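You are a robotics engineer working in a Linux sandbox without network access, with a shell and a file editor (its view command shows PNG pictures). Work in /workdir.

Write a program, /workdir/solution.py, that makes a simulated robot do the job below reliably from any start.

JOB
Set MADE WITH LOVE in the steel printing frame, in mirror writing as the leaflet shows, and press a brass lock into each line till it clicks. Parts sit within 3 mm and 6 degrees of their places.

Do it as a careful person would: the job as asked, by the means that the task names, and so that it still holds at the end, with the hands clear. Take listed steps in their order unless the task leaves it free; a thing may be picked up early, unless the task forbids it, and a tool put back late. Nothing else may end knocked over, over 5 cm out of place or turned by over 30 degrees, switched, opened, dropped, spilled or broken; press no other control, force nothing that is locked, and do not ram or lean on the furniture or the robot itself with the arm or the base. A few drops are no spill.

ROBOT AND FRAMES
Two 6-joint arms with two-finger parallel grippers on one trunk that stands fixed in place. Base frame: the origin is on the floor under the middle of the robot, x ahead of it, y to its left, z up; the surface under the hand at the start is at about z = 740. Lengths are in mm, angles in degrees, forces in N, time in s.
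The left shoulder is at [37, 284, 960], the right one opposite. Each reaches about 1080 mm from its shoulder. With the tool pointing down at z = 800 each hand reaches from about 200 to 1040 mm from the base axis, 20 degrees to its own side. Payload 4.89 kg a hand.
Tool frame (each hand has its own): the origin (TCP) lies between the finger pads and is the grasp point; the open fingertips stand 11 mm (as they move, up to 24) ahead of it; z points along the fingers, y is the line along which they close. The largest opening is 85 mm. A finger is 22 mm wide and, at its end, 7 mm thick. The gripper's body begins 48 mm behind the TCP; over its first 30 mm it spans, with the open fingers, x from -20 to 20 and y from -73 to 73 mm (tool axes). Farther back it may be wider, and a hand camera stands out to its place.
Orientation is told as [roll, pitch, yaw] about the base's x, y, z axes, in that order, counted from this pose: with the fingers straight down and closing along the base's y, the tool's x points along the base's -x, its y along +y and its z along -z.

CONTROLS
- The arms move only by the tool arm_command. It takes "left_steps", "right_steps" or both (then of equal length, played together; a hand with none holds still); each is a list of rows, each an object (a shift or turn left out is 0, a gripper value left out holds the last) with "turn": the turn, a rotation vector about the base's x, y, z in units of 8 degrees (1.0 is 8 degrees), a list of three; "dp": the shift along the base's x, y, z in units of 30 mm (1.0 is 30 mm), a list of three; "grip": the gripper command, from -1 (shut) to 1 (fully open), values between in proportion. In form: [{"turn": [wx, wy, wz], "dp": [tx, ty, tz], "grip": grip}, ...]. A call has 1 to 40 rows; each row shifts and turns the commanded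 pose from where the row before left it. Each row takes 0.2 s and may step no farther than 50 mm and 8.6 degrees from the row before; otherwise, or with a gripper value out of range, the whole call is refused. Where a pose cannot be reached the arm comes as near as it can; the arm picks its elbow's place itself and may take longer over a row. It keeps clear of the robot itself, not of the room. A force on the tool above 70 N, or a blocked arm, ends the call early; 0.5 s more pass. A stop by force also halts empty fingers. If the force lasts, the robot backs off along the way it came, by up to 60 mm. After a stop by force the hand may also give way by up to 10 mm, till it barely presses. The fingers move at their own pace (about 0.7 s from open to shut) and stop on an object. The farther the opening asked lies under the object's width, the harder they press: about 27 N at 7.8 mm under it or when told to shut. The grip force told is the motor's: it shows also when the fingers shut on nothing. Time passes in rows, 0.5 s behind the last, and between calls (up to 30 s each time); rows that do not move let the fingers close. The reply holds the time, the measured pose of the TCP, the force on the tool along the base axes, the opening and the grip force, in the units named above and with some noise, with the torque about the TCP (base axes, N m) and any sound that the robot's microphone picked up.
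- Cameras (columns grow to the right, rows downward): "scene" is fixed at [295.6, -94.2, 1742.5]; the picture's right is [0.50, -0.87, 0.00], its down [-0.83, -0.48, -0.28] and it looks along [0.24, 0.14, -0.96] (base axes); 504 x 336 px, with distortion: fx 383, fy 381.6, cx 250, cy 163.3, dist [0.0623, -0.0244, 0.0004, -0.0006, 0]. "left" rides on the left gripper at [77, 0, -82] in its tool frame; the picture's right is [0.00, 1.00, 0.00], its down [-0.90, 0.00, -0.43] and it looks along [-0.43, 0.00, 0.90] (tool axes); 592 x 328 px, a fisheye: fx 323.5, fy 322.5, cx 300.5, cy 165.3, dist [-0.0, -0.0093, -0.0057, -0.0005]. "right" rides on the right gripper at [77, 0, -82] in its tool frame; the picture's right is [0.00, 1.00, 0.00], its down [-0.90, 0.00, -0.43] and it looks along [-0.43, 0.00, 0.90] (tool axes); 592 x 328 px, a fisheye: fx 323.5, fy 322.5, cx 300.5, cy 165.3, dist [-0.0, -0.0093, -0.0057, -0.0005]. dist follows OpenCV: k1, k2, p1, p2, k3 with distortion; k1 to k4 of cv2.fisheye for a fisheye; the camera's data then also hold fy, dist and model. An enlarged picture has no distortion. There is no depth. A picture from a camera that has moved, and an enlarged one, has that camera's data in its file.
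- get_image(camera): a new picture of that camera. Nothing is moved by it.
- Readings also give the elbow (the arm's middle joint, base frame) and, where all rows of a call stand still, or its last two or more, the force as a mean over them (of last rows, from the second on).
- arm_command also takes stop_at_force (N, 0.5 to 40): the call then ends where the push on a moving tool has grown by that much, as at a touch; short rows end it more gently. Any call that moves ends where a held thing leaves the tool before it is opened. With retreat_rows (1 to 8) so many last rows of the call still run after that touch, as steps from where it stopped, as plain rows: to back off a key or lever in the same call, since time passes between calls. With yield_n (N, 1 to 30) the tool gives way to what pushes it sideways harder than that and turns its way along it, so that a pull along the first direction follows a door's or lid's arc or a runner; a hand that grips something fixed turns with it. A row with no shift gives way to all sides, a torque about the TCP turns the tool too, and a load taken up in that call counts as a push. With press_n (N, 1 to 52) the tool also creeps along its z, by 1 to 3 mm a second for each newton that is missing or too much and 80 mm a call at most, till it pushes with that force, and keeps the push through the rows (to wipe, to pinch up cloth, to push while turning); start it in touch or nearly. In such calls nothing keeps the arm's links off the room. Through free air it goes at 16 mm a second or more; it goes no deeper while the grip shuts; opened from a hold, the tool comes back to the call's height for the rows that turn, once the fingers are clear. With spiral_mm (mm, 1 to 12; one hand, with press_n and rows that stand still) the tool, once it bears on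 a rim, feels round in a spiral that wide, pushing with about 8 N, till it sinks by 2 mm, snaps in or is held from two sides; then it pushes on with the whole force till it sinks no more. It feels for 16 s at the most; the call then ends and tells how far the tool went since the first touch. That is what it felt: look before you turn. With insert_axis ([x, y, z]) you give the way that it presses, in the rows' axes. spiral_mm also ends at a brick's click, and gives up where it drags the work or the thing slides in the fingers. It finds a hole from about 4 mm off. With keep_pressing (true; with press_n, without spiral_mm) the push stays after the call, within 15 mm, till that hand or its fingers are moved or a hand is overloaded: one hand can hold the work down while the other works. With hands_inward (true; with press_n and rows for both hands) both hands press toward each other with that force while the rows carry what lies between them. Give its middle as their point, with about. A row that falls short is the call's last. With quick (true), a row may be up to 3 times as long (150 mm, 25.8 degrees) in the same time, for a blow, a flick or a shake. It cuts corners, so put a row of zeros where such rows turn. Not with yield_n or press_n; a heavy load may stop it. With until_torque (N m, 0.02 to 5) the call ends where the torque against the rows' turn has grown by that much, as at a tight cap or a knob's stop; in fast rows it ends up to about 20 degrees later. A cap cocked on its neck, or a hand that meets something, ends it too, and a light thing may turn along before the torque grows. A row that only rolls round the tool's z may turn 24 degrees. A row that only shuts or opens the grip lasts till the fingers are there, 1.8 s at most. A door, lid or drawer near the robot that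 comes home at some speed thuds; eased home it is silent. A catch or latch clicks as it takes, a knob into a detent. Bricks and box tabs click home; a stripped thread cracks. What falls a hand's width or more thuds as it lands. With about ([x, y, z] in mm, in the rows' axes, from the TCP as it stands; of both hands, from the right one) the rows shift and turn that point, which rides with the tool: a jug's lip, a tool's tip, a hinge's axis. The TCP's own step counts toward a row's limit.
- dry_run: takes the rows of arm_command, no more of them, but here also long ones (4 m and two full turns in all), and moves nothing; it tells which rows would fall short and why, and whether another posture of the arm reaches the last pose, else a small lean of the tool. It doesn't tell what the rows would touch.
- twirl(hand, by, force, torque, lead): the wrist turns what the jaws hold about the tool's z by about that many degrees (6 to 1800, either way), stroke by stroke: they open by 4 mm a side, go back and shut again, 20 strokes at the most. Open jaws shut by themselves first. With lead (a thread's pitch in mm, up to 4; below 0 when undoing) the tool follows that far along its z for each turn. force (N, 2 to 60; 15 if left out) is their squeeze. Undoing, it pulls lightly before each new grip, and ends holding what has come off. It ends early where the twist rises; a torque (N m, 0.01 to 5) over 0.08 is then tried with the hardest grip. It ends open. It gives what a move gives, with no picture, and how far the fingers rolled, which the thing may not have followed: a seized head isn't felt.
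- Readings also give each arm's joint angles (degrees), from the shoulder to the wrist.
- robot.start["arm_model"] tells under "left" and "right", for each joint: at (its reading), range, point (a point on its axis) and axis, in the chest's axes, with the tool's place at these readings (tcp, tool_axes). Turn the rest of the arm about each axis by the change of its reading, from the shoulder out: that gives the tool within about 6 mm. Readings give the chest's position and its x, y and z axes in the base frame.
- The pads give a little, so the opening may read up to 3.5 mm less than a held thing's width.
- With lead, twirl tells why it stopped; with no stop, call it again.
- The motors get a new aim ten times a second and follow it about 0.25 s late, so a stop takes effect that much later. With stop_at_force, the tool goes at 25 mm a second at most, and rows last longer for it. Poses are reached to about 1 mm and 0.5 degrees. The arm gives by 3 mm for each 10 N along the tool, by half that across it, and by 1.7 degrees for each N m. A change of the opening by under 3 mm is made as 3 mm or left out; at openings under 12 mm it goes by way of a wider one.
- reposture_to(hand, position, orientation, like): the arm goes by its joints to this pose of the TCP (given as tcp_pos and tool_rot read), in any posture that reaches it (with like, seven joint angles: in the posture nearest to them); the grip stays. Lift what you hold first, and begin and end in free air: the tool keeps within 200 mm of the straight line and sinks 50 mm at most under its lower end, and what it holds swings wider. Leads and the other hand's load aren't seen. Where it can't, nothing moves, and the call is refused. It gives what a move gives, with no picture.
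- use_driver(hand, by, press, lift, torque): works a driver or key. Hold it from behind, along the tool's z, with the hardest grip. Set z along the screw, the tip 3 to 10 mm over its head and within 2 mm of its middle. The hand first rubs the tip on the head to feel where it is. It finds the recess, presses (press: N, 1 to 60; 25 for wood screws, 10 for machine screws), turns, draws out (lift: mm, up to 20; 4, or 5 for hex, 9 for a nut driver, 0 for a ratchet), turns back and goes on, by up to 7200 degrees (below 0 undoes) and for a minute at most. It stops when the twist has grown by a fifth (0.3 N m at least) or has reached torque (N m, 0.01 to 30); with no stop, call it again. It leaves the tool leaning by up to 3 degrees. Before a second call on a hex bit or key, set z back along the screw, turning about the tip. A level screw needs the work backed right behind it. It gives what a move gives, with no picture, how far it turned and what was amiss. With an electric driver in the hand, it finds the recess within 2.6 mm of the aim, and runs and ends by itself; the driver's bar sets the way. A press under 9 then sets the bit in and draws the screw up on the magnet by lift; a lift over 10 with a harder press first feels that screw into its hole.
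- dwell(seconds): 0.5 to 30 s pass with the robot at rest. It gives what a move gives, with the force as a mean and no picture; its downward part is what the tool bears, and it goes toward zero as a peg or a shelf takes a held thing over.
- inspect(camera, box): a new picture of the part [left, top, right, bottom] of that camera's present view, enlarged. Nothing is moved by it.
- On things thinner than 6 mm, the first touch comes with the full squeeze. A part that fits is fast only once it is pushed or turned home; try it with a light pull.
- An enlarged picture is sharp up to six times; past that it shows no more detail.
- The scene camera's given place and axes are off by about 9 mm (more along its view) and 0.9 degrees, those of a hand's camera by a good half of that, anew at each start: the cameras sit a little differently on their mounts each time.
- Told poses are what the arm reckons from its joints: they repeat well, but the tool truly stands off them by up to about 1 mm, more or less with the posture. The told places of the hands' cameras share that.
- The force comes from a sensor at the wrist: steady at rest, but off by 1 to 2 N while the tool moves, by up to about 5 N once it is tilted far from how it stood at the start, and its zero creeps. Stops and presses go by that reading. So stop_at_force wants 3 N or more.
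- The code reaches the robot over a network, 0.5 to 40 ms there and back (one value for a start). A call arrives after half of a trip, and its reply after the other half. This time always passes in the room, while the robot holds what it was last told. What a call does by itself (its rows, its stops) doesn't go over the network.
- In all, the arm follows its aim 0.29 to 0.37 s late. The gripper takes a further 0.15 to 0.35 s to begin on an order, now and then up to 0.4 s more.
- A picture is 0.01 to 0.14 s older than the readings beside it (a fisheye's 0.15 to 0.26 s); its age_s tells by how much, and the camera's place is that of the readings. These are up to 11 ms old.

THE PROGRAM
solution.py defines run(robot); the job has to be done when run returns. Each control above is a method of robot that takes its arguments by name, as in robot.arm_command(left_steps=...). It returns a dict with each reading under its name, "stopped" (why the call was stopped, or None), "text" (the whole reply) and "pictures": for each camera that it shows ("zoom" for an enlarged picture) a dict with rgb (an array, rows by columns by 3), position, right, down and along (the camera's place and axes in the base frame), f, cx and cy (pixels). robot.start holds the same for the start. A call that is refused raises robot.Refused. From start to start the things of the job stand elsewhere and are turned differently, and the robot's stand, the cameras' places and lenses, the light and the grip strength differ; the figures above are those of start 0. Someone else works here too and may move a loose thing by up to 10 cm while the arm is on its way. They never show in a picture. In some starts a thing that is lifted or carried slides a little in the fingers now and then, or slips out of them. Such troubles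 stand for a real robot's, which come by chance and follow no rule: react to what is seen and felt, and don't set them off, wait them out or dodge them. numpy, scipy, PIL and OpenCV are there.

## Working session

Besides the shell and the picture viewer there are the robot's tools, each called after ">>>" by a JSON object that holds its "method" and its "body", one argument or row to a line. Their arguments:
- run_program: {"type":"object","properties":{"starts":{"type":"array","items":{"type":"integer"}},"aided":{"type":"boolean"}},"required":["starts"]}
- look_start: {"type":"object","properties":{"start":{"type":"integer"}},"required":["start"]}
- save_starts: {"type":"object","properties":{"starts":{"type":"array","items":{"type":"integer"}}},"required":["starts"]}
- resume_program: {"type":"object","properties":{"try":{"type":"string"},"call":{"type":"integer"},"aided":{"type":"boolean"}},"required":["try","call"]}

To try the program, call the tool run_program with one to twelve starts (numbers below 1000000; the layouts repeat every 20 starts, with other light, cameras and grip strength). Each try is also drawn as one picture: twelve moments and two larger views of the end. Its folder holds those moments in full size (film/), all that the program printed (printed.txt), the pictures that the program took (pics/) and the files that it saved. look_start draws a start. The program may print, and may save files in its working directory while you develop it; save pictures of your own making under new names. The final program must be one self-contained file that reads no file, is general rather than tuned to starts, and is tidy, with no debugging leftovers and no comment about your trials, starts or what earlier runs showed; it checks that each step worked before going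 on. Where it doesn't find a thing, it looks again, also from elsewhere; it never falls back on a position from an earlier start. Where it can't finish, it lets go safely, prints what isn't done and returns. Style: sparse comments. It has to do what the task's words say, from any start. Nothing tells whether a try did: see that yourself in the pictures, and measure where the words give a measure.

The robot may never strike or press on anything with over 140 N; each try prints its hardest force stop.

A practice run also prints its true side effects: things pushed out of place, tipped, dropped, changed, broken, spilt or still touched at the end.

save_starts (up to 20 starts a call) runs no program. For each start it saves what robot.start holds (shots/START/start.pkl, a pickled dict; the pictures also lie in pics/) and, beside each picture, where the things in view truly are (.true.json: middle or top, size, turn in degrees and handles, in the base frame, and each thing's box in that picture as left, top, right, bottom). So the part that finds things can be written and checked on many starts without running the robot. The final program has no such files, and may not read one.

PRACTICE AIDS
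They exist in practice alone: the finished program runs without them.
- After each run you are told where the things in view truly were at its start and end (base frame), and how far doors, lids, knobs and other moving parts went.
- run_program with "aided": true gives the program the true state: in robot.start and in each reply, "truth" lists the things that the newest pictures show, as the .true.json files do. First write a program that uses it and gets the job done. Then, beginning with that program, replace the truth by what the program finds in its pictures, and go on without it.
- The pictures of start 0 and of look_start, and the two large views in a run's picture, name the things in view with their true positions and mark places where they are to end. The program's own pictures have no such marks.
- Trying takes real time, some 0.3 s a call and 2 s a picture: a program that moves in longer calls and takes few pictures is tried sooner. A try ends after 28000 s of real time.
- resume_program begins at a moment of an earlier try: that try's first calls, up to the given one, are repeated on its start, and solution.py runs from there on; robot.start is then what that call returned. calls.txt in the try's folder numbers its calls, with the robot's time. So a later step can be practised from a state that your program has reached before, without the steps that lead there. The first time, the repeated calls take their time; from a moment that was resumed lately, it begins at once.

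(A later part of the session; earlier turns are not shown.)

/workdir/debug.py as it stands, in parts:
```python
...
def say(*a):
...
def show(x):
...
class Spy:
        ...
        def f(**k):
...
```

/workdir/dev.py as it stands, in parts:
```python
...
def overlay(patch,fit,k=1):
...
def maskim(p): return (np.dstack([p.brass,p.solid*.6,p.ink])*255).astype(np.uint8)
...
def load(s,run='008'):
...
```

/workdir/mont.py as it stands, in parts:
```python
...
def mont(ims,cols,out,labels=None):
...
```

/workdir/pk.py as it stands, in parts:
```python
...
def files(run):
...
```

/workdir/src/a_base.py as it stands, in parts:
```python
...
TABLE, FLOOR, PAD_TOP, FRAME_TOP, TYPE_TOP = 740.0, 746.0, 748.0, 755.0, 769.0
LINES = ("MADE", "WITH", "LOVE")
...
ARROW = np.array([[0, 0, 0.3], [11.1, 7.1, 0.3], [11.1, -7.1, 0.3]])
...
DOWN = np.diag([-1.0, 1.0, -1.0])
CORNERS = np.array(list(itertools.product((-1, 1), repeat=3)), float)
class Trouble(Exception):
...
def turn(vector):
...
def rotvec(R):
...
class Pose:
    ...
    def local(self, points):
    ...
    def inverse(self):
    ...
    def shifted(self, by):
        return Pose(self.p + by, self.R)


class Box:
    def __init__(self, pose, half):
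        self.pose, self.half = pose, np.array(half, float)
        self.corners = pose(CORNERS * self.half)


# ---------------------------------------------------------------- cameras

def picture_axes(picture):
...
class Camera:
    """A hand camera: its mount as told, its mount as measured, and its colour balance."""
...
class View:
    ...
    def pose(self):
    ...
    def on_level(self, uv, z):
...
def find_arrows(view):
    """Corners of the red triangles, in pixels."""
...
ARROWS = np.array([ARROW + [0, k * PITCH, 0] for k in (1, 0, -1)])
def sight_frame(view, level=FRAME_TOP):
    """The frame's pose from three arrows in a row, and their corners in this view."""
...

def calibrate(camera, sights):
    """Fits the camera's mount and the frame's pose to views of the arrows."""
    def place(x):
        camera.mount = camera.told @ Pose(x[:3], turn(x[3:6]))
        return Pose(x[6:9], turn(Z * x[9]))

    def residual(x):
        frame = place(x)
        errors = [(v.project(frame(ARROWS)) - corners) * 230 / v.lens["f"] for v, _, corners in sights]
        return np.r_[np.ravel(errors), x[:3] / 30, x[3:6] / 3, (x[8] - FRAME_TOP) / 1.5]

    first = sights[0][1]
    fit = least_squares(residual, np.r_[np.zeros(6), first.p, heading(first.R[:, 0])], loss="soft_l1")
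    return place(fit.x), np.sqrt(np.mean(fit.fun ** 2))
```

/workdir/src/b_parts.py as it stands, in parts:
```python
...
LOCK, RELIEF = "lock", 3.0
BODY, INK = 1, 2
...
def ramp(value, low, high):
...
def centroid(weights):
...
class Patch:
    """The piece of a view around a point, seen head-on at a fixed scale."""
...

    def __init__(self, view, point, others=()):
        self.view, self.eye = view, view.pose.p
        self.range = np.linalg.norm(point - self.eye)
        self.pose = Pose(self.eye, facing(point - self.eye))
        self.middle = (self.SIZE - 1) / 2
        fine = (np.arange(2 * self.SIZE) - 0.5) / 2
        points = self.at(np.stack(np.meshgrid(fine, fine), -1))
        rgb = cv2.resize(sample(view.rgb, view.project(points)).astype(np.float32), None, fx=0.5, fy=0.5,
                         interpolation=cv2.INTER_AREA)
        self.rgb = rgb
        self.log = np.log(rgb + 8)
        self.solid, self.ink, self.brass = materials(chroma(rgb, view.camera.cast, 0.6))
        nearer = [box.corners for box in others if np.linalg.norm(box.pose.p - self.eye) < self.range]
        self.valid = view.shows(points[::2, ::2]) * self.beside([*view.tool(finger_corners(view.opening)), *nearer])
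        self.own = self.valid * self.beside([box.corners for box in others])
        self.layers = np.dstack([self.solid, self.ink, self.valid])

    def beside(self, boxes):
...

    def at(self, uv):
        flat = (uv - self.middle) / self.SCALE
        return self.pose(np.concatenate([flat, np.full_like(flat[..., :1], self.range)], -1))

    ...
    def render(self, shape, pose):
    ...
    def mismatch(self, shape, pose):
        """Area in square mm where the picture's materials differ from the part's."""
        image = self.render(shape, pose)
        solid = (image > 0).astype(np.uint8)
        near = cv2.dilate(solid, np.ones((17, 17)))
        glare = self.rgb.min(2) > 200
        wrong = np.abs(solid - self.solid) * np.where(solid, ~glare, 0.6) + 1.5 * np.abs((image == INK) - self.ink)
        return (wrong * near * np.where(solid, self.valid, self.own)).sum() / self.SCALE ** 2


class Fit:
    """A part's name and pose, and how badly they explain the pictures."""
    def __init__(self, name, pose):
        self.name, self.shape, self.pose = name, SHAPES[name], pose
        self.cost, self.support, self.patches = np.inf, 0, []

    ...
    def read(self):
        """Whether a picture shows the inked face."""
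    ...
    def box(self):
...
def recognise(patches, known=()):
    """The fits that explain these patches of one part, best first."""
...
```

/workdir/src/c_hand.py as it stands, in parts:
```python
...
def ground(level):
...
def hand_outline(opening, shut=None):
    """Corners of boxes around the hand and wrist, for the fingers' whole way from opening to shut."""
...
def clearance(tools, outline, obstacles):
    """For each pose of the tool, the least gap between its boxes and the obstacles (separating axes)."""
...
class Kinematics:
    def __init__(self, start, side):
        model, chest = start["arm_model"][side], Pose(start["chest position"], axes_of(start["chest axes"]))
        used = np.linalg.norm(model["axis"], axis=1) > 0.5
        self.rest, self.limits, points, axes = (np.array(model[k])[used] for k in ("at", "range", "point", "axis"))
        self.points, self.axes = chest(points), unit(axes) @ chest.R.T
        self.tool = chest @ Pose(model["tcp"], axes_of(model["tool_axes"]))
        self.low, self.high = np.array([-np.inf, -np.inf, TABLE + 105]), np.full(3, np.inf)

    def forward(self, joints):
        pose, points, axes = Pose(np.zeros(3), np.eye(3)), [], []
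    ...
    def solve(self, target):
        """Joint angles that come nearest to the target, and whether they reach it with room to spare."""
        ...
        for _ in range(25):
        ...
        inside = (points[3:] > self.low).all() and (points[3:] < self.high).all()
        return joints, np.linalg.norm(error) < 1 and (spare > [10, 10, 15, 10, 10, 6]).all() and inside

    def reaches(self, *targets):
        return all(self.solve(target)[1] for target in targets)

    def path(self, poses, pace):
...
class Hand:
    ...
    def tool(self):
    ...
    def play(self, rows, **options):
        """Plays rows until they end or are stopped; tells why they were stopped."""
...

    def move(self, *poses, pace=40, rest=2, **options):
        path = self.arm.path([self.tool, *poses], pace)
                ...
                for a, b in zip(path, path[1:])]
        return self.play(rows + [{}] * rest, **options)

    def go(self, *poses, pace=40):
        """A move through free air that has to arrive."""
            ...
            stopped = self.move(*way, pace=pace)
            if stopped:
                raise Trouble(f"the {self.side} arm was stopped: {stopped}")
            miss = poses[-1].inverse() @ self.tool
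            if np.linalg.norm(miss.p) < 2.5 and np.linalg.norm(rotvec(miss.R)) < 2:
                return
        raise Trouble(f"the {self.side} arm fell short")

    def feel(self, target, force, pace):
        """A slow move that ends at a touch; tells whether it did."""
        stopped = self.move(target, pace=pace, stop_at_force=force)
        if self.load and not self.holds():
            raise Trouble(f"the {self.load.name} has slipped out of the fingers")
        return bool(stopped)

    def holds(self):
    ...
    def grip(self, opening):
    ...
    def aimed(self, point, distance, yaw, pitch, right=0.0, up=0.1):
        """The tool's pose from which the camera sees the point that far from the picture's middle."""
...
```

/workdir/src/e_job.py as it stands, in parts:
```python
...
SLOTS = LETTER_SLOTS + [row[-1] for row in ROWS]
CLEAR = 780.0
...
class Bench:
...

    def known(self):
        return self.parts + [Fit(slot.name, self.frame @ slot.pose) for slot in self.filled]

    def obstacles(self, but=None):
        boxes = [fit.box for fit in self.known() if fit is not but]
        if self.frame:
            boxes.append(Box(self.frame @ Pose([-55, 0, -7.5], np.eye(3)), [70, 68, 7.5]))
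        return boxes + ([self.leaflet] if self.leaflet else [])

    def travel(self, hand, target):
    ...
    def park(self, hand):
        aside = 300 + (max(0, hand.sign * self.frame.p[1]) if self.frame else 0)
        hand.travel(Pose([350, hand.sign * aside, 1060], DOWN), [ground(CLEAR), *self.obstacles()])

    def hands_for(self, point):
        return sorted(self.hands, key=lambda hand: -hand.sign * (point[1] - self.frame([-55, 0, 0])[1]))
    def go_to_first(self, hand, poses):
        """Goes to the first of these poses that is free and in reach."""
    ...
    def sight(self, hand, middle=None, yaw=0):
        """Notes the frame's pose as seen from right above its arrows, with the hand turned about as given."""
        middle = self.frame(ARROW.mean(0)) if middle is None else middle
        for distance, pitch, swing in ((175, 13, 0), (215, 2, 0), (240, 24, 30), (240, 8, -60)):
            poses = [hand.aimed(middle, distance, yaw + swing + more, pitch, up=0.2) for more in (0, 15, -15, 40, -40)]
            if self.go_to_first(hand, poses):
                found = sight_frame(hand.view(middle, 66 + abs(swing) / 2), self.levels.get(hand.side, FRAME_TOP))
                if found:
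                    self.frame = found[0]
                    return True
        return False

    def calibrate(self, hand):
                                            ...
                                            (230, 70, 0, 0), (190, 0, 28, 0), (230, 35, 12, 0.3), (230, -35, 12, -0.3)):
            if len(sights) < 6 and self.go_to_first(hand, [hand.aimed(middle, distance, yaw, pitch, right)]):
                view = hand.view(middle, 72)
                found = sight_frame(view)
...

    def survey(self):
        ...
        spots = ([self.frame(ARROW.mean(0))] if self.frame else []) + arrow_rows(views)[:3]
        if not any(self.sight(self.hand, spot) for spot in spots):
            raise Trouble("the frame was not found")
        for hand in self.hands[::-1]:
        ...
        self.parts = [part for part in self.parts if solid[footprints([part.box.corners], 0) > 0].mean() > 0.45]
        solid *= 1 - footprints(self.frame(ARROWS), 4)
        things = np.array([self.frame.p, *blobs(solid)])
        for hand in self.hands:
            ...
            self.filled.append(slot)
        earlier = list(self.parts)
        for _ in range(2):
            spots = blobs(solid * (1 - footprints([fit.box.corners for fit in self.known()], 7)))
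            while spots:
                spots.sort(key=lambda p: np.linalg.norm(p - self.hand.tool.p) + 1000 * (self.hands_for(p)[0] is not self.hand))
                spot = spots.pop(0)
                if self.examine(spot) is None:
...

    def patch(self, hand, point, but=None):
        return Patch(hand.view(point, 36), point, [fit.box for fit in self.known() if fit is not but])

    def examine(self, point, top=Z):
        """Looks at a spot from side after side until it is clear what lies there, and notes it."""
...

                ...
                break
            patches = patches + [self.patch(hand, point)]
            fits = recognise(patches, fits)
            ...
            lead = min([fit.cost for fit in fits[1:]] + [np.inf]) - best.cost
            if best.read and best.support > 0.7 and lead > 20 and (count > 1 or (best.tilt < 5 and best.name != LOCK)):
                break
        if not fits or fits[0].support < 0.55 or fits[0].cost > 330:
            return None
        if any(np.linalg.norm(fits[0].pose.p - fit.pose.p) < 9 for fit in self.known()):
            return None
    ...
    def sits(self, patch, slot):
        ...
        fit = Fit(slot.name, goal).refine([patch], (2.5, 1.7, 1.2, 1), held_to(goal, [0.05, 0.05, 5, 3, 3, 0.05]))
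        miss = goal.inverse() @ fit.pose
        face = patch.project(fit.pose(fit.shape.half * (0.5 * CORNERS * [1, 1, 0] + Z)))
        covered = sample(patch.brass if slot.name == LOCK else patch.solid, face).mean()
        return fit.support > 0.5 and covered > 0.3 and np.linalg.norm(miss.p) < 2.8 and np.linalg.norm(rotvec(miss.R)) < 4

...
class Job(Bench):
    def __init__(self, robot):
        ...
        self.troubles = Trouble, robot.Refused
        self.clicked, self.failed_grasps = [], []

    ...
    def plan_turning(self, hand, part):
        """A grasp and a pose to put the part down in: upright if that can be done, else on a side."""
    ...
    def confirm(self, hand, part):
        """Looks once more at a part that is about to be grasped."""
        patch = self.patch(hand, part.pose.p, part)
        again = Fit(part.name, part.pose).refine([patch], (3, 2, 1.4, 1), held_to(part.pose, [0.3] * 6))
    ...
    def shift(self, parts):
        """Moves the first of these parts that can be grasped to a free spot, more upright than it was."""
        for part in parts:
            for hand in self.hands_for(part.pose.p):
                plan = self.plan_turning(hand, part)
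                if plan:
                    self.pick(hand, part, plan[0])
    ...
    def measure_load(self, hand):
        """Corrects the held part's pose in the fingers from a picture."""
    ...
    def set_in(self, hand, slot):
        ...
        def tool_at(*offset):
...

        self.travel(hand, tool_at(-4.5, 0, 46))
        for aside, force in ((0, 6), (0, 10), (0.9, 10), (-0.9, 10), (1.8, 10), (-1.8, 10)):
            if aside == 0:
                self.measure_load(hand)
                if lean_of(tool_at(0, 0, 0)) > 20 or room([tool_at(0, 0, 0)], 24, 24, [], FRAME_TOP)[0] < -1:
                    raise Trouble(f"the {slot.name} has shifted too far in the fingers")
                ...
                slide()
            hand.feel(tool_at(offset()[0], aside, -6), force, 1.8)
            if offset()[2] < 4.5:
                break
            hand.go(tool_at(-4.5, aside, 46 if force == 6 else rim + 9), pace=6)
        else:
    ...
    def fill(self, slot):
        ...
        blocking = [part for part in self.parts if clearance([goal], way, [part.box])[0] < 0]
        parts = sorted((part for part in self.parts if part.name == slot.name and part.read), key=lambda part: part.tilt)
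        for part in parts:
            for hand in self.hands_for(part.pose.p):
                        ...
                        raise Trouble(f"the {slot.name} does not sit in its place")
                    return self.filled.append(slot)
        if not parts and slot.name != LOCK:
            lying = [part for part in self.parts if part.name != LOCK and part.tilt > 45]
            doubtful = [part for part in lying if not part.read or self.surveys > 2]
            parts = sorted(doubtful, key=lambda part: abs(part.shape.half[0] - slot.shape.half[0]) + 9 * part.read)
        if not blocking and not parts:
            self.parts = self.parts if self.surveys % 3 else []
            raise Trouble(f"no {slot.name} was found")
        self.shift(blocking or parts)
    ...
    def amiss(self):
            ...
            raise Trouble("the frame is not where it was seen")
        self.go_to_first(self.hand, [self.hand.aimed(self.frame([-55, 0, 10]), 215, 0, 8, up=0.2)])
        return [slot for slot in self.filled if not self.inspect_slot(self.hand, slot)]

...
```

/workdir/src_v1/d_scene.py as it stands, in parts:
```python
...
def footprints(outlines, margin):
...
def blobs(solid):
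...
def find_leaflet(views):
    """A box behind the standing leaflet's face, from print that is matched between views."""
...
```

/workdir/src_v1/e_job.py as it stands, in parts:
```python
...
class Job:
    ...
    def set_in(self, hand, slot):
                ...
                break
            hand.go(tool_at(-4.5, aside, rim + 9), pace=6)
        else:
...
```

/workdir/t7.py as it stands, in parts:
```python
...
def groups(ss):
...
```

```bash
cd /workdir; cat > rv.py <<'E'
from dev import *
from pk import files
def views(run):
    d=pickle.load(open(f'runs/{run}/log.pkl','rb')); F=files(run); cams={}
    for h,c in d['cams'].items():
        k=Camera.__new__(Camera); k.lens=c['lens']; k.told=Pose(*c['told']); k.mount=Pose(*c['mount']); k.cast=c['cast']; cams[h]=k
    def get(call):
        s=next(s for s in d['shots'] if s['call']==call); s=dict(s,rgb=cv2.imread(F[call])[...,::-1].copy())
        v=View(s,cams[s['hand']],Pose(s['tcp'],s['Rt']),s['width']); v.point=s['point']; return v
    return get,d
E
cat > t11.py <<'E'
from rv import *
ims=[]
for run,pt,lo,hi in (('010_start63',(598,-18),40,105),('010_start70',(552,216),40,103)):
    get,d=views(run)
    calls=[s['call'] for s in d['shots'] if s['point'] is not None and lo<s['call']<hi and np.linalg.norm(s['point'][:2]-pt)<15 and s['radius']==36]
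    P=[];fits=[]
    for c in calls:
        v=get(c); P=P+[Patch(v,v.point)]; fits=recognise(P,fits)
        print(c,[(f.name,round(f.cost),round(f.support,2),f.pose.R[:,2].round(1).tolist()) for f in fits[:3]])
    ims+=[overlay(p,fits[0],1.5) for p in P]+[cv2.resize(maskim(p),None,fx=1.5,fy=1.5) for p in P]
mont(ims,5,'view/m.png')
E
python t11.py
```

```text
81 [('F', 44, np.float64(0.96), [0.2, 1.0, -0.0]), ('L', 54, np.float64(0.95), [0.2, 1.0, -0.0]), ('E', 64, np.float64(0.93), [0.2, 1.0, 0.0])]
83 [('I', 148, np.float64(0.6), [0.2, 1.0, 0.1]), ('L', 197, np.float64(0.81), [0.2, 1.0, -0.0]), ('F', 200, np.float64(0.78), [0.2, 1.0, -0.0])]
85 [('I', 174, np.float64(0.5), [0.2, 1.0, 0.1]), ('L', 215, np.float64(0.74), [0.2, 1.0, -0.0]), ('F', 227, np.float64(0.68), [0.2, 1.0, -0.0])]
87 [('I', 155, np.float64(0.57), [0.2, 1.0, 0.1]), ('L', 190, np.float64(0.77), [0.2, 1.0, -0.0]), ('F', 201, np.float64(0.71), [0.2, 1.0, -0.0])]
89 [('I', 156, np.float64(0.58), [0.2, 1.0, 0.1]), ('L', 207, np.float64(0.75), [0.2, 1.0, -0.0]), ('F', 220, np.float64(0.7), [0.2, 1.0, -0.0])]
56 [('L', 52, np.float64(0.98), [-0.1, -1.0, 0.0]), ('A', 54, np.float64(0.85), [-0.1, -1.0, 0.0]), ('D', 70, np.float64(0.8), [-0.1, -1.0, 0.0])]
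58 [('F', 123, np.float64(0.67), [-0.1, -1.0, 0.0]), ('E', 128, np.float64(0.7), [-0.1, -1.0, 0.0]), ('L', 141, np.float64(0.63), [-0.1, -1.0, 0.0])]
60 [('F', 147, np.float64(0.68), [-0.1, -1.0, 0.0]), ('E', 157, np.float64(0.74), [-0.1, -1.0, 0.0]), ('L', 173, np.float64(0.66), [-0.1, -1.0, 0.0])]
62 [('F', 197, np.float64(0.66), [-0.1, -1.0, 0.0]), ('E', 211, np.float64(0.73), [-0.1, -1.0, 0.0]), ('L', 219, np.float64(0.65), [-0.1, -1.0, 0.0])]
64 [('F', 207, np.float64(0.68), [-0.1, -1.0, 0.0]), ('L', 218, np.float64(0.66), [-0.1, -1.0, 0.0]), ('E', 224, np.float64(0.73), [-0.1, -1.0, 0.0])]
```

View /workdir/view/m.png

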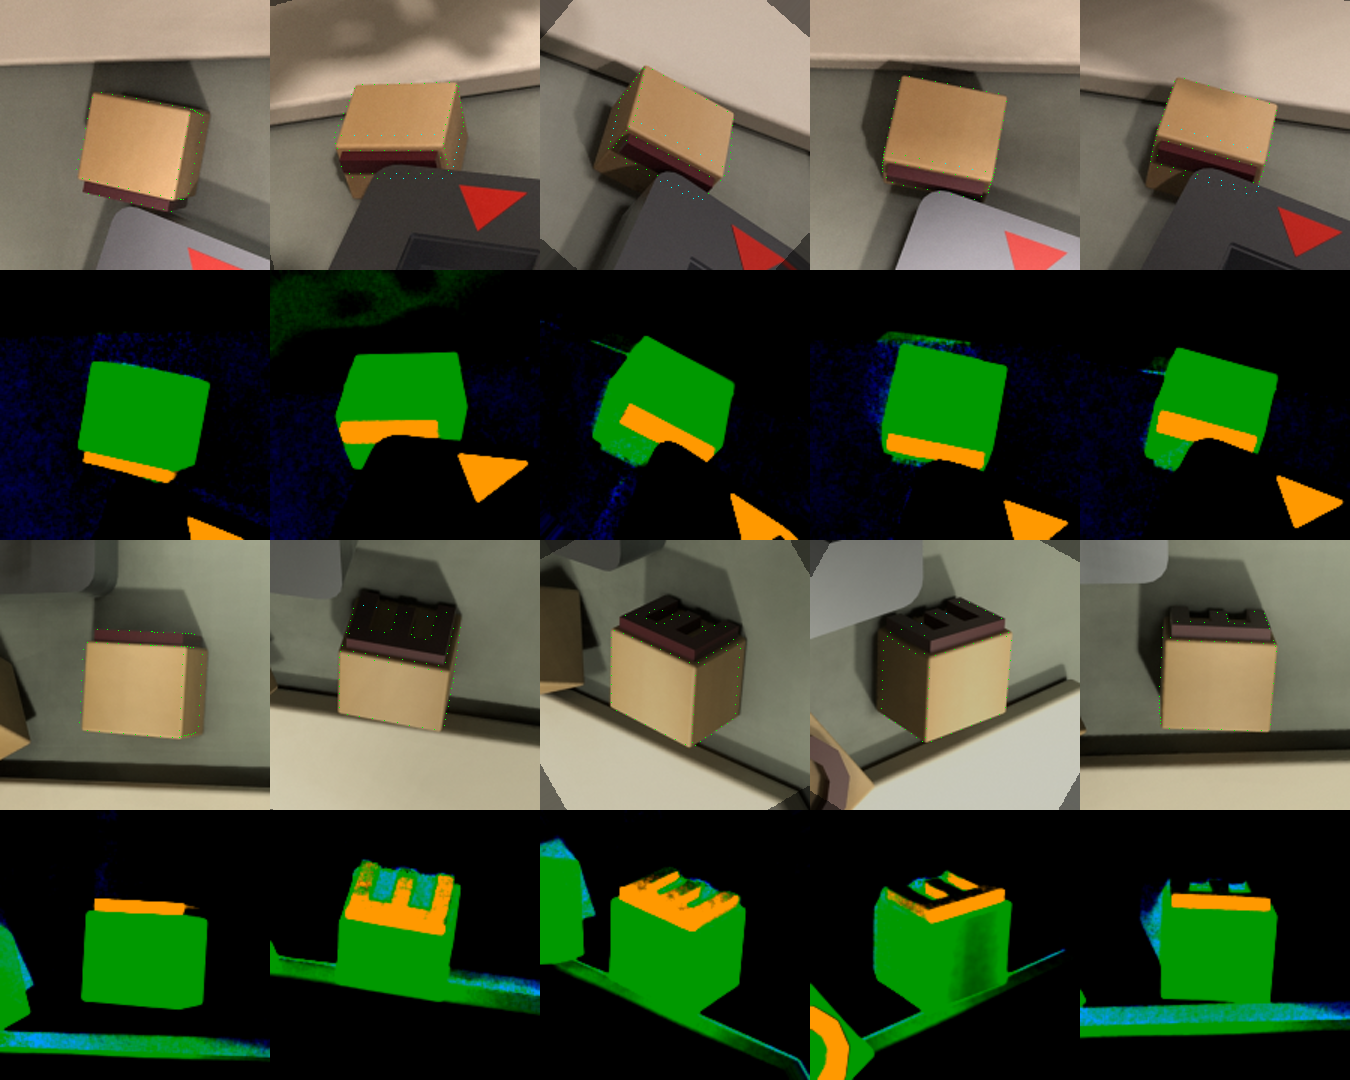

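```bash
cd /workdir; cat > t12.py <<'E'
from rv import *
class R: Refused=KeyError
get,d=views('010_start62'); r=R(); r.start=pickle.load(open('shots/2/start.pkl','rb')); j=Job(r)
O=[get(s['call']) for s in d['shots'][:8]]; j.leaflet=find_leaflet(O); print(j.leaflet.pose.p,j.leaflet.half,j.leaflet.pose.R[:,2])
j.frame=Pose([744,141,755],np.eye(3)); m=j.frame(ARROW.mean(0))
for h in j.hands:
  for distance,yaw,pitch,right in ((300, 0, 20, 0), (230, -70, 0, 0), (230, 0, 5, 0.42), (230, 0, 5, -0.42),(230, 70, 0, 0), (190, 0, 28, 0), (230, 35, 12, 0.3), (230, -35, 12, -0.3)):
    p=h.aimed(m,distance,yaw,pitch,right); q,ok=h.arm.solve(p)
    print(h.side,distance,yaw,pitch,right,p.p.round(),clearance([p],hand_outline(85),[ground(CLEAR),*j.obstacles()]).round(),ok,q.round())
print(h.arm.limits)
E
python t12.py; grep -n "fell\|^409\|^410\|^408" runs/010_start69/calls.txt
```

```text
[906.29 160.71 838.06] [231.33 164.86  30.  ] [-0.87  0.01  0.5 ]
left 300 0 20 0 [797. 140. 952.] [81.] True [10. 61. 22. 63. 87.  9.]
left 230 -70 0 0 [750. 142. 890.] [77.] True [ 12.  40.  73. 113.  90. -58.]
left 230 0 5 0.42 [767.  51. 873.] [81.] True [ 17.  51.  55. 101.  89.  17.]
left 230 0 5 -0.42 [767. 229. 873.] [81.] True [  4.  41.  72. 109.  90.   4.]
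left 230 70 0 0 [752. 140. 890.] [76.] True [ 12.  40.  73. 113.  90.  82.]
left 190 0 28 0 [808. 140. 835.] [1.] False [ 9. 81. -0. 53. 86.  8.]
left 230 35 12 0.3 [813. 103. 878.] [27.] True [11. 55. 45. 92. 81. 45.]
left 230 -35 12 -0.3 [812. 178. 878.] [29.] True [ 10.  54.  47.  90.  95. -25.]
right 300 0 20 0 [797. 140. 953.] [81.] False [26. 74. -1. 61. 80. 26.]
right 230 -70 0 0 [750. 142. 890.] [77.] True [ 31.  66.  24.  90.  90. 101.]
right 230 0 5 0.42 [767.  52. 873.] [81.] True [24. 60. 37. 93. 88. 24.]
right 230 0 5 -0.42 [767. 229. 873.] [81.] False [34. 78.  3. 78. 87. 34.]
right 230 70 0 0 [752. 140. 890.] [76.] True [ 30.  66.  24.  90.  90. -40.]
right 190 0 28 0 [808. 140. 836.] [1.] False [25. 81.  2. 60. 78. 23.]
right 230 35 12 0.3 [813. 103. 878.] [27.] False [27. 77.  3. 69. 92. -8.]
right 230 -35 12 -0.3 [812. 178. 878.] [30.] False [28. 78.  3. 76. 79. 62.]
[[-170.  170.]
 [ -95.  112.]
 [   2.  164.]
 [ -66.  273.]
 [-170.  170.]
 [-175.  175.]]
408:408 605.6 s arm_command
409:409 609.2 s arm_command
410:410 610.0 s arm_command
```

```bash
cd /workdir; awk -F'[][]' '$2>=343 && $2<=395' runs/010_start60/log.txt | grep -v "\] grip" | cut -c1-170 | grep -v feel; awk -F'[][]' '$2>=333 && $2<=372' runs/010_start64/log.txt | grep -E "fit V|<V" | cut -c1-170 | head; for s in 60 63 65 68; do grep -E -A3 "feel.* 6 1.8" runs/010_start$s/log.txt | grep -B3 "measure_load" | cut -c1-150 | grep -v "   fit"; done | head -30
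```

```text
[344] pick  right <L [490.1  27.3 760.9] y-101.5 T61 c73 s0.84 n3> G([  0.  -17.5  18. ] z[ 0.   0.6 -0.8] w17.0 o32.0 c51) -> None  
[353] examine  [432.1 122.4 752.4] [-0. -0.  1.] -> <L [431.7 122.3 752.1] y80.1 T0 c62 s0.94 n1>  
[353] put_down  right ([449.2 119.  768. ] y170.0 L35.0) -> None  
[353] step  -> None  
[353] plan_setting  left <L [431.7 122.3 752.1] y80.1 T0 c62 s0.94 n1> <L [-11.5 -41.8   1. ] y0.0 T0 cinf s0.00 n0> -> G([-4.5  0.  25.3] z[ 0.  0. -1.] w24 o39 c20)  
[356]    fit L [-0.3  0.1  0.2] [-0.  -0.1 -0. ] s0.00 c999
[356] pick  left <L [431.7 122.3 752.1] y80.1 T0 c62 s0.94 n1> G([-4.5  0.  25.3] z[ 0.  0. -1.] w24 o39 c20) TROUBLE the L is not where it was seen
[356] step  TROUBLE the L is not where it was seen
[357] let_go  -> None  
[378] sight  right [528.2  -4.2 755.1] -> True ([529.8   3.1 754.8] y-102.3 L0.0) 
[379]    fit L [-0.3  0.6 -0. ] [-0.  0.  3.] s0.13 c420
[381]    fit L [ 0.5 -1.3 -0. ] [0.  0.  0.1] s0.21 c823
[383]    fit L [-0.3 -1.1 -0. ] [-0.  -0.   1.3] s0.22 c936
[385]    fit L [-0.  -0.9 -0. ] [0.  0.  0.3] s0.39 c560
[385] inspect_slot  right <L [-11.5 -41.8   1. ] y0.0 T0 cinf s0.00 n0> -> False  
[388] examine  [344.  94. 758.] -> <L [345.1  94.  752.1] y81.6 T0 c72 s0.94 n1>  
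[388] survey  -> None OlNlEFlVL (array([862.1,  -7.3, 857.1]), array([255.6, 187.6,  30. ])) 2.4s
[388] plan_setting  left <L [345.1  94.  752.1] y81.6 T0 c72 s0.94 n1> <L [-11.5 -41.8   1. ] y0.0 T0 cinf s0.00 n0> -> G([-4.5  0.  25.3] z[ 0.  0. -1.] w24 o39 c20)  
[391]    fit L [ 0.6 -0.4 -0.3] [ 0.6 -0.5 -0.3] s0.93 c53
[333] plan_setting  right <V [ 477.2 -248.9  762.7] y-172.3 T1 c160 s0.81 n1> <V [-58.  -41.8   1. ] y0.0 T0 cinf s0.00 n0> -> G([-1.   0.  25.3] z[ 0.  0. -1.] w24 o39 c
[337]    fit V [ 1.1 -0.2 -0.5] [0.2 0.6 0.1] s0.14 c1186
[337] pick  right <V [ 477.2 -248.9  762.7] y-172.3 T1 c160 s0.81 n1> G([-1.   0.  25.3] z[ 0.  0. -1.] w24 o39 c20) TROUBLE the V is not where it was seen
[360]    fit V [-0.7 -0.  -0. ] [-0.  -0.  -0.6] s0.21 c1286
[362]    fit V [ 0.4 -1.2 -0. ] [ 0.  0. -1.] s0.18 c1109
[364]    fit V [ 0.4 -0.2  0. ] [ 0.  -0.   1.9] s0.24 c1231
[366]    fit V [-0.6 -0.3 -0. ] [ 0.  -0.   0.1] s0.25 c1057
[366] inspect_slot  right <V [-58.  -41.8   1. ] y0.0 T0 cinf s0.00 n0> -> False  
[368] examine  [ 536. -182.  758.] -> <V [ 536.2 -181.4  760.1] y-174.6 T1 c112 s0.93 n1>  
[368] plan_setting  right <V [ 536.2 -181.4  760.1] y-174.6 T1 c112 s0.93 n1> <V [-58.  -41.8   1. ] y0.0 T0 cinf s0.00 n0> -> G([-1.   0.  25.3] z[ 0.  0. -1.] w24 o39 c
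[108] feel right ([667.4  18.2 772.9] y124.1 L0.0) 6 1.8 -> True | [666.9  18.1 787.6] F[0.0, -0.2, -0.5] w24.1 g27.7  stopped in row 6 (right hand): 
[110] measure_load  right -> None [ 0.3 -0.6 23.8] [0. 0. 0.] 
--
[248] feel left ([606.5 152.6 774.8] y92.7 L0.0) 6 1.8 -> True | [607.  152.5 791.3] F[0.2, -0.2, 1.0] w24.0 g41.9  stopped in row 4 (left hand): the 
[250] measure_load  left -> None [-0.5 -0.1 24.7] [0. 0. 0.] 
--
--
[433] feel right ([562.2 168.5 774.9] y93.0 L0.0) 6 1.8 -> True | [562.1 168.9 786.1] F[-0.7, 0.8, -1.2] w24.0 g41.9  stopped in row 7 (right hand): t
[435] measure_load  right -> None [-5.1 -0.1 26. ] [0. 0. 0.] 
```

```bash
cd /workdir; cat > ds.py <<'E'
import sys,glob,re,numpy as np
for d in sorted(glob.glob(f'runs/{sys.argv[1]}_start*')):
    L=open(d+'/log.txt').read().split('\n'); seq=[]; ml=[]
    for l in L:
        m=re.search(r'feel (\w+) \(\[(.*?)\] y(\S+) L(\S+)\) (\d+) 1.8 -> (\w+) \| \[(.*?)\]',l)
        if m:
            a,b=(np.array(m[k].split(),float) for k in (2,7)); seq.append('%s%s:z%.1f e%.1f L%s'%(m[1][0],m[5],b[2]-a[2]-6,np.hypot(*(b-a)[:2]),m[4]))
        if 'measure_load' in l: ml.append(l.split('None')[1].split(']')[0]+']')
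        if '] set_in' in l:
            if len(seq)!=1: print(d[5:],l.split()[0],l.split('<')[1].split()[0],seq,ml)
            seq=[];ml=[]
E
python ds.py 010; python - <<'E'
import re,glob,numpy as np
E=[]
for d in sorted(glob.glob('/workdir/runs/010_start*')):
    S=[np.array(re.search(r'True \(\[(.*?)\] y(\S+)',l).expand(r'\1 \2').split(),float) for l in open(d+'/log.txt') if '] sight' in l and 'True' in l]
    print(d[-2:],(S[-1]-S[1]).round(1), [l.split('None')[1].strip()[:60] for l in open(d+'/log.txt') if '] calibrate' in l and 'None' in l])
E
```

```text
010_start60 [302] L [] []
010_start60 [430] O ['l6:z9.7 e0.7 L0.0', 'l10:z0.8 e0.3 L0.0'] [' [ 0.7  0.6 25.1]', ' [ 0.7  0.6 25.1]']
010_start63 [205] W ['l6:z8.5 e0.1 L0.0', 'l10:z1.2 e0.4 L0.0'] [' [-0.6  0.2 25.4]', ' [-0.5  0.2 25.1]']
010_start65 [116] M ['r6:z8.7 e0.5 L0.0', 'r10:z0.9 e0.6 L0.0'] [' [ 0.3 -0.6 23.9]', ' [ 0.3 -0.6 23.8]']
010_start65 [180] E ['r6:z9.7 e1.2 L0.0', 'r10:z0.6 e0.4 L0.0'] [' [-3.1 -0.6 23.9]', ' [-3.1 -0.6 24. ]']
010_start65 [265] H ['r6:z9.3 e0.4 L0.0', 'r10:z0.6 e0.6 L0.0'] [' [-0.4 -0.7 25.9]', ' [-0.4 -0.6 25.7]']
010_start68 [256] H ['l6:z10.5 e0.5 L0.0', 'l10:z1.6 e0.6 L0.0'] [' [-0.5 -0.1 24.7]', ' [-0.5 -0.1 24.7]']
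010_start68 [443] lock ['r6:z5.2 e0.4 L0.0', 'r10:z0.7 e0.6 L0.0'] [' [-5.1 -0.1 26. ]', ' [-5.1 -0.1 26. ]']
60 [ 0.2 -3.2  0.   0.5] ['([529.5   3.2 755.1] y-102.1 L0.0)[ 1.4 -7.6 -0.2]', '([529.6   3.  755.7] y-101.9 L0.0)[3.  0.3 4.2]']
61 [0.  1.1 0.  0.1] ['([590.4 -17.7 754.9] y110.8 L0.0)[-1.8  4.9  0.9]', '([591.  -17.6 755.1] y111.0 L0.0)[-0.3 -0.6 -4.8]']
62 [0.  0.3 0.  0. ] []
63 [-0.2 -1.5  0.4  0. ] ['([542.1  29.8 753.9] y-109.1 L0.0)[-5.3  2.5  1.8]', '([542.2  29.8 754.3] y-109.1 L0.0)[-3.1  2.1  1.2]']
64 [ 0.6 -1.1  0.7  0. ] ['([596.9   8.7 754.8] y-89.7 L0.0)[-0.7 -0.4 10.8]', '([597.6   8.6 755.5] y-89.6 L0.0)[ 2.  -0.4  2. ]']
65 [ 0.4 -1.1  0.5  0.1] ['([643.4 -23.3 754.3] y-55.9 L0.0)[4.7 1.3 4.5]', '([643.6 -23.3 754.8] y-55.8 L0.0)[-4.3 -0.3 -3. ]']
66 [-0.2 -1.  -0.5 -0.3] ['([593.1 -64.3 755.5] y-91.3 L0.0)[2.4 2.8 9.2]', '([593.1 -64.1 755. ] y-91.3 L0.0)[-6.   5.7  0.4]']
68 [-0.5 -1.3  0.   0. ] ['([609.4  71.  754.8] y-86.8 L0.0)[-2.4 -2.6 -1.9]', '([610.2  71.1 755.3] y-86.8 L0.0)[ 3.   2.2 -2.3]']
69 [-0.4 -0.3  0.1  0. ] ['([514.4  62.1 755.3] y-106.9 L0.0)[-2.9 -1.3  0.1]', '([514.6  62.8 755.4] y-106.8 L0.0)[-1.2  4.9 -5.3]']
70 [-0.6 -2.2 -0.5 -0.1] ['([629.7  70.3 755. ] y-90.0 L0.0)[-5.  -4.3  0.2]', '([629.4  69.2 754.5] y-90.0 L0.0)[-3.1  3.9 -4.7]']
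```

```bash
cd /workdir; python - <<'E'
def edit(p,*pairs):
    s=open(p).read()
    for a,b in pairs:
        assert s.count(a)==1,(p,a,s.count(a)); s=s.replace(a,b)
    open(p,'w').write(s)
edit('src/a_base.py',
('''        self.corners = pose(CORNERS * self.half)
''','''        self.corners = pose(CORNERS * self.half)

    def nearest(self, point):
        return self.pose(np.clip(self.pose.local(point), -self.half, self.half))
'''),
('''def calibrate(camera, sights):''','''def arrows_in_place(view, frame):
    """How many of the arrows show where they belong."""
    marks = [view.on_level(corners, frame.p[2]).mean(0) for corners in find_arrows(view)]
    return sum(any(np.linalg.norm(mark - middle) < 2.5 for mark in marks) for middle in frame(ARROWS).mean(1))


def calibrate(camera, sights):'''))
edit('src/b_parts.py',
('def __init__(self, view, point, others=()):','def __init__(self, view, point, others=(), frame=(), seated=()):'),
('''        nearer = [box.corners for box in others if np.linalg.norm(box.pose.p - self.eye) < self.range]
''','''        nearer = [box.corners for box in (*others, *frame) if (point - box.nearest(point)) @ self.pose.R[:, 2] > 2]
'''),
('''        self.own = self.valid * self.beside([box.corners for box in others])
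''','''        self.own = self.valid * np.maximum(self.beside([box.corners for box in others]), self.covering(seated))
'''),
('''    def at(self, uv):
''','''    def covering(self, seated):
        """Where something hides these parts, whose poses are well known."""
        expected = np.zeros((self.SIZE, self.SIZE), np.uint8)
        for fit in sorted(seated, key=lambda fit: -np.linalg.norm(fit.pose.p - self.eye)):
            image = self.render(fit.shape, fit.pose)
            expected = np.where(image, image, expected)
        seen = np.where(self.ink > 0.5, INK, BODY)
        odd = cv2.morphologyEx(((seen != expected) & (self.solid > 0.6)).astype(np.uint8), cv2.MORPH_OPEN, np.ones((7, 7)))
        return cv2.morphologyEx(odd, cv2.MORPH_CLOSE, cv2.getStructuringElement(cv2.MORPH_ELLIPSE, (33, 33))) * (expected > 0)

    def at(self, uv):
'''),
('''        glare = self.rgb.min(2) > 200
        wrong = np.abs(solid - self.solid) * np.where(solid, ~glare, 0.6) + 1.5 * np.abs((image == INK) - self.ink)
        return (wrong * near * np.where(solid, self.valid, self.own)).sum() / self.SCALE ** 2
''','''        glare, lit = self.rgb.min(2) > 200, ramp(self.rgb.max(2), 0, 40)
        wrong = np.abs(solid - self.solid) * np.where(solid, ~glare, 0.6) + 1.5 * np.abs((image == INK) - self.ink)
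        return (wrong * near * lit * np.where(solid, self.valid, self.own)).sum() / self.SCALE ** 2
'''),
("self.cost, self.support, self.patches = np.inf, 0, []","self.cost, self.support, self.patches, self.sure = np.inf, 0, [], False"))
edit('src/c_hand.py',
('''        self.low, self.high = np.array([-np.inf, -np.inf, TABLE + 105]), np.full(3, np.inf)
''','''        self.low, self.high = np.array([-np.inf, -np.inf, TABLE + 105]), np.full(3, np.inf)
        self.other_hand, self.barred = np.full(3, np.inf), []
'''),
('''        return joints, np.linalg.norm(error) < 1 and (spare > [10, 10, 15, 10, 10, 6]).all() and inside

    def reaches(self, *targets):
        return all(self.solve(target)[1] for target in targets)
''','''        apart = np.linalg.norm((np.vstack([points[3:], target.p]) - self.other_hand)[:, :2], axis=1).min() > 200
        return joints, np.linalg.norm(error) < 1 and (spare > [10, 10, 15, 10, 10, 6]).all() and inside and apart

    def reaches(self, *targets):
        return all(self.solve(target)[1] and not any(target.near(pose, 30, 20) for pose in self.barred) for target in targets)
'''),
('''            if stopped:
                raise Trouble(f"the {self.side} arm was stopped: {stopped}")
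            miss = poses[-1].inverse() @ self.tool
            if np.linalg.norm(miss.p) < 2.5 and np.linalg.norm(rotvec(miss.R)) < 2:
                return
        raise Trouble(f"the {self.side} arm fell short")
''','''            if stopped:
                break
            if self.tool.near(poses[-1], 2.5, 2):
                return
        self.arm.barred.append(poses[-1])
        raise Trouble(f"the {self.side} arm did not arrive ({stopped or 'out of reach'})")
'''),
('''        return self.play(rows + [{}] * rest, **options)
''','''        stopped = self.play(rows + [{}] * 2, **options)
        if self.load and not self.holds():
            raise Trouble(f"the {self.load.name} has slipped out of the fingers")
        return stopped
'''),
("def move(self, *poses, pace=40, rest=2, **options):","def move(self, *poses, pace, **options):"),
('''        stopped = self.move(target, pace=pace, stop_at_force=force)
        if self.load and not self.holds():
            raise Trouble(f"the {self.load.name} has slipped out of the fingers")
        return bool(stopped)
''','''        return bool(self.move(target, pace=pace, stop_at_force=force))
'''))
edit('src/a_base.py',
('''        return Pose(self.p + by, self.R)
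''','''        return Pose(self.p + by, self.R)

    def near(self, other, distance, degrees):
        return np.linalg.norm(self.p - other.p) < distance and np.linalg.norm(rotvec(self.R @ other.R.T)) < degrees
'''))
edit('src/e_job.py',
('''    def known(self):
        return self.parts + [Fit(slot.name, self.frame @ slot.pose) for slot in self.filled]

    def obstacles(self, but=None):
        boxes = [fit.box for fit in self.known() if fit is not but]
        if self.frame:
            boxes.append(Box(self.frame @ Pose([-55, 0, -7.5], np.eye(3)), [70, 68, 7.5]))
        return boxes + ([self.leaflet] if self.leaflet else [])
''','''    def seated(self):
        return [Fit(slot.name, self.frame @ slot.pose) for slot in self.filled]

    def boxes(self, but=None):
        return [fit.box for fit in self.parts + self.seated() if fit is not but]

    def frame_box(self):
        return Box(self.frame @ Pose([-55, 0, -7.5], np.eye(3)), [70, 68, 7.5])

    def obstacles(self, but=None):
        return self.boxes(but) + [box for box in (self.frame and self.frame_box(), self.leaflet) if box]
'''),
('''        hand.travel(Pose([350, hand.sign * aside, 1060], DOWN), [ground(CLEAR), *self.obstacles()])
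''','''        hand.travel(Pose([350, hand.sign * aside, 1060], DOWN), [ground(CLEAR), *self.obstacles()])
        next(other for other in self.hands if other is not hand).arm.other_hand = hand.tool.p
'''),
('''        """Notes the frame's pose as seen from right above its arrows, with the hand turned about as given."""
        middle = self.frame(ARROW.mean(0)) if middle is None else middle
''','''        """Looks at the arrows from right above, turned about as given, and notes the frame's pose; tells how many show."""
        middle, count = self.frame(ARROW.mean(0)) if middle is None else middle, 0
'''),
('''                found = sight_frame(hand.view(middle, 66 + abs(swing) / 2), self.levels.get(hand.side, FRAME_TOP))
                if found:
                    self.frame = found[0]
                    return True
        return False
''','''                view = hand.view(middle, 66 + abs(swing) / 2)
                found = sight_frame(view, self.levels.get(hand.side, FRAME_TOP))
                if found:
                    self.frame = found[0]
                    return 3
                if self.frame and arrows_in_place(view, self.frame) > 1:
                    count = 2
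        return count
'''),
('''            if len(sights) < 6 and self.go_to_first(hand, [hand.aimed(middle, distance, yaw, pitch, right)]):
''','''            poses = [hand.aimed(middle, distance, yaw, pitch - less, right) for less in (0, 8, 16, 24, 32)]
            if len(sights) < 6 and self.go_to_first(hand, poses):
'''),
('''        if not any(self.sight(self.hand, spot) for spot in spots):
            raise''','''        arrows = next(filter(None, (self.sight(self.hand, spot) for spot in spots)), 0)
        if not arrows:
            raise'''),
('''        solid *= 1 - footprints(self.frame(ARROWS), 4)
''','''        if arrows == 3:
            solid *= 1 - footprints(self.frame(ARROWS), 4)
'''),
('''        earlier = list(self.parts)
        for _ in range(2):
            spots = blobs(solid * (1 - footprints([fit.box.corners for fit in self.known()], 7)))
''','''        earlier = list(self.parts)
        if self.filled:
            self.search_type(self.hands_for(self.frame.p)[0])
        for _ in range(2):
            spots = blobs(solid * (1 - footprints([box.corners for box in self.boxes()], 7)))
'''),
('''    def patch(self, hand, point, but=None):
        return Patch(hand.view(point, 36), point, [fit.box for fit in self.known() if fit is not but])
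''','''    def patch(self, view, point, but=None):
        return Patch(view, point, self.boxes(but), [self.frame_box()], self.seated())

    def look_down(self, hand):
        """Brings the camera over the lines."""
        middle = self.frame([-55, 0, 10])
        return self.go_to_first(hand, [hand.aimed(middle, 215, 0, pitch, up=0.2) for pitch in (12, 4, -4, -12)])

    def search_type(self, hand):
        """Looks for a part that has fallen onto the set letters or right beside them."""
        self.look_down(hand)
        view, found = hand.view(self.frame([-55, 0, 10]), 90), []
        for fit in self.seated():
            patch = self.patch(view, fit.pose.p + 18 * Z)
            blob = patch.blob()
            if blob is not None and blob.sum() > 170 * patch.SCALE ** 2:
                found.append((blob.sum(), patch.at(centroid(blob))))
        if found:
            self.examine(max(found, key=lambda entry: entry[0])[1])
'''),
("patches = patches + [self.patch(hand, point)]","patches = patches + [self.patch(hand.view(point, 36), point)]"),
('''            if best.read and best.support > 0.7 and lead > 20 and (count > 1 or (best.tilt < 5 and best.name != LOCK)):
                break
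''','''            best.sure = best.read and best.support > 0.7 and lead > 20
            if best.sure and (count > 1 or (best.tilt < 5 and best.name != LOCK)):
                break
'''),
("< 9 for fit in self.known())","< 9 for fit in self.parts + self.seated())"),
("patch = self.patch(hand, part.pose.p, part)","patch = self.patch(hand.view(part.pose.p, 36), part.pose.p, part)"),
('''        miss = goal.inverse() @ fit.pose
''',''),
("and np.linalg.norm(miss.p) < 2.8 and np.linalg.norm(rotvec(miss.R)) < 4","and fit.pose.near(goal, 2.8, 4)"),
('''        for part in parts:
            for hand in self.hands_for(part.pose.p):
                plan = self.plan_turning(hand, part)
''','''        neighbours = [part for part in self.parts if part.name in (*"".join(LINES), LOCK) and part not in parts
                      and np.linalg.norm(part.pose.p - parts[0].pose.p) < 55]
        for part in parts + neighbours:
            for hand in self.hands_for(part.pose.p):
                plan = self.plan_turning(hand, part)
'''),
('''"""Moves the first of these parts that can be grasped to a free spot, more upright than it was."""''',
 '''"""Moves the first of these parts that can be grasped, or else a neighbour, to a free spot and toward upright."""'''),
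('''        for aside, force in ((0, 6), (0, 10), (0.9, 10), (-0.9, 10), (1.8, 10), (-1.8, 10)):
            if aside == 0:
                self.measure_load(hand)
''','''        for aside in (0, 0, 0.9, -0.9, 1.8, -1.8):
            if aside == 0:
                self.travel(hand, tool_at(-4.5, 0, 46))
                self.measure_load(hand)
'''),
('''                    break

        self.travel(hand, tool_at(-4.5, 0, 46))
''','''                    break

'''),
("aside, -6), force, 1.8)","aside, -6), 10, 1.8)"),
("hand.go(tool_at(-4.5, aside, 46 if force == 6 else rim + 9), pace=6)","hand.go(tool_at(-4.5, aside, rim + 9), pace=6)"),
('''        parts = sorted((part for part in self.parts if part.name == slot.name and part.read), key=lambda part: part.tilt)
''','''        parts = [part for part in self.parts if part.name == slot.name and part.read]
        parts.sort(key=lambda part: (part.bottom < FRAME_TOP - 3, not part.sure, part.tilt))
'''),
('''            doubtful = [part for part in lying if not part.read or self.surveys > 2]
            parts = sorted(doubtful, key=lambda part: abs(part.shape.half[0] - slot.shape.half[0]) + 9 * part.read)
''','''            doubtful = [part for part in lying if not part.sure or self.misses > 1]
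            parts = sorted(doubtful, key=lambda part: abs(part.shape.half[0] - slot.shape.half[0]) + 9 * part.sure)
'''),
('''            self.parts = self.parts if self.surveys % 3 else []
''','''            self.misses += 1
            self.parts = self.parts if self.misses % 2 else []
'''),
('''                    return self.filled.append(slot)
''','''                    self.misses = 0
                    return self.filled.append(slot)
'''),
("self.clicked, self.failed_grasps = [], []","self.clicked, self.failed_grasps, self.misses = [], [], 0"),
('''        self.go_to_first(self.hand, [self.hand.aimed(self.frame([-55, 0, 10]), 215, 0, 8, up=0.2)])
''','''        self.look_down(self.hand)
'''))
E
cat > inj.py <<'E'

_set_in = Job.set_in; DROPS = {}
def set_in(self, hand, slot):
    if not DROPS:
        DROPS['rng'] = rng = np.random.default_rng(int(hand.robot.start['pictures']['scene']['rgb'].sum()))
        DROPS['at'] = [SLOTS[k] for k in rng.choice(np.arange(3, 15), 5, replace=False)]
    rng = DROPS['rng']
    if slot in DROPS['at']:
        DROPS['at'].remove(slot)
        there = (self.frame @ slot.pose).shifted(Z * rng.uniform(46, 80)); there.p[:2] = self.frame([rng.uniform(-110, 15), rng.uniform(-50, 50), 0])[:2]
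        self.travel(hand, there @ hand.load.pose.inverse()); hand.grip(45); hand.grip(0)
        T = hand.robot.get_image(camera=hand.side).get('truth', []); SHOTS.append(dict(call=CALLS[0], point=None))
        say('DROP', slot.name, self.frame.local(there.p), [(t['name'][6:8], self.frame.local(t['centre']).round().tolist(), t['tilt']) for t in T if 'frame' not in t['name'] and np.linalg.norm(np.array(t['centre']) - there.p) < 150 and not any(np.linalg.norm(f.pose.p - t['centre']) < 6 for f in self.parts + self.seated())])
        raise Trouble('injected')
    return _set_in(self, hand, slot)
Job.set_in = set_in
E
./mk.sh inj.py; cat > t11.py <<'E'
from rv import *
import re
for run in sorted(glob.glob('runs/010_start*')):
    run=run[5:]; get,d=views(run); prev=0; F=None; parts=[]
    for l in open(f'runs/{run}/log.txt'):
        c=int(l[1:l.index(']')]) if l[0]=='[' else prev
        m=re.search(r'calibrate  left -> None \(\[(.*?)\] y(\S+)',l)
        if m: F=Box(Pose(np.array(m[1].split(),float),turn(Z*float(m[2])))@Pose([-55,0,-7.5],np.eye(3)),[70,68,7.5])
        if '] survey' in l: break
        m=re.search(r'examine .*-> <(\w+) .* T(\d+) c(\d+) s(\S+) n(\d)',l)
        if m and (int(m[2])>10 or int(m[5])>2):
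            calls=[s['call'] for s in d['shots'] if s['call']<=c][-int(m[5]):]
            P=[];fits=[]
            for k in calls:
                v=get(k); P=P+[Patch(v,v.point,[],[F])]; fits=recognise(P,fits)
            print(run[-2:],m.groups(),[(f.name,round(f.cost),round(float(f.support),2)) for f in fits[:2]])
E
python t11.py
```

```text
1641 solution.py
60 ('W', '18', '124', '0.79', '2') [('W', 123, 0.79), ('M', 333, 0.41)]
60 ('A', '91', '103', '0.73', '3') [('A', 99, 0.73), ('T', 167, 0.47)]
60 ('M', '30', '92', '0.93', '2') [('M', 83, 0.93), ('M', 233, 0.79)]
60 ('L', '26', '78', '0.91', '2') [('L', 78, 0.91), ('I', 207, 0.45)]
61 ('lock', '89', '35', '0.87', '2') [('lock', 34, 0.87), ('lock', 127, 0.57)]
63 ('O', '25', '151', '0.75', '2') [('O', 133, 0.75), ('O', 278, 0.46)]
63 ('W', '27', '103', '0.85', '2') [('W', 103, 0.85), ('M', 252, 0.64)]
63 ('E', '90', '80', '0.82', '3') [('E', 79, 0.82), ('E', 113, 0.78)]
63 ('I', '83', '156', '0.58', '5') [('L', 54, 0.87), ('F', 86, 0.81)]
64 ('lock', '90', '49', '0.89', '2') [('lock', 49, 0.89), ('lock', 109, 0.57)]
64 ('L', '91', '101', '0.79', '3') [('L', 67, 0.82), ('F', 134, 0.67)]
65 ('H', '29', '105', '0.86', '2') [('H', 104, 0.86), ('N', 251, 0.65)]
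65 ('V', '92', '175', '0.71', '2') [('V', 167, 0.71), ('T', 279, 0.47)]
66 ('lock', '90', '48', '0.86', '3') [('lock', 48, 0.86), ('lock', 83, 0.66)]
66 ('M', '24', '99', '0.89', '2') [('M', 99, 0.89), ('M', 250, 0.76)]
68 ('E', '21', '67', '0.86', '2') [('E', 65, 0.86), ('F', 151, 0.7)]
68 ('H', '30', '95', '0.83', '2') [('H', 95, 0.83), ('N', 194, 0.48)]
68 ('L', '24', '92', '0.89', '2') [('L', 89, 0.89), ('I', 170, 0.65)]
69 ('D', '91', '107', '0.83', '2') [('D', 103, 0.83), ('D', 164, 0.74)]
69 ('lock', '26', '44', '0.90', '2') [('lock', 39, 0.9), ('lock', 108, 0.61)]
70 ('O', '25', '104', '0.76', '2') [('O', 91, 0.76), ('O', 178, 0.5)]
70 ('F', '89', '207', '0.68', '5') [('L', 181, 0.66), ('F', 181, 0.68)]
70 ('W', '24', '128', '0.82', '2') [('W', 121, 0.82), ('N', 305, 0.43)]
70 ('lock', '90', '40', '0.90', '2') [('lock', 40, 0.9), ('lock', 97, 0.59)]
70 ('M', '28', '93', '0.82', '2') [('M', 92, 0.82), ('M', 133, 0.76)]
```

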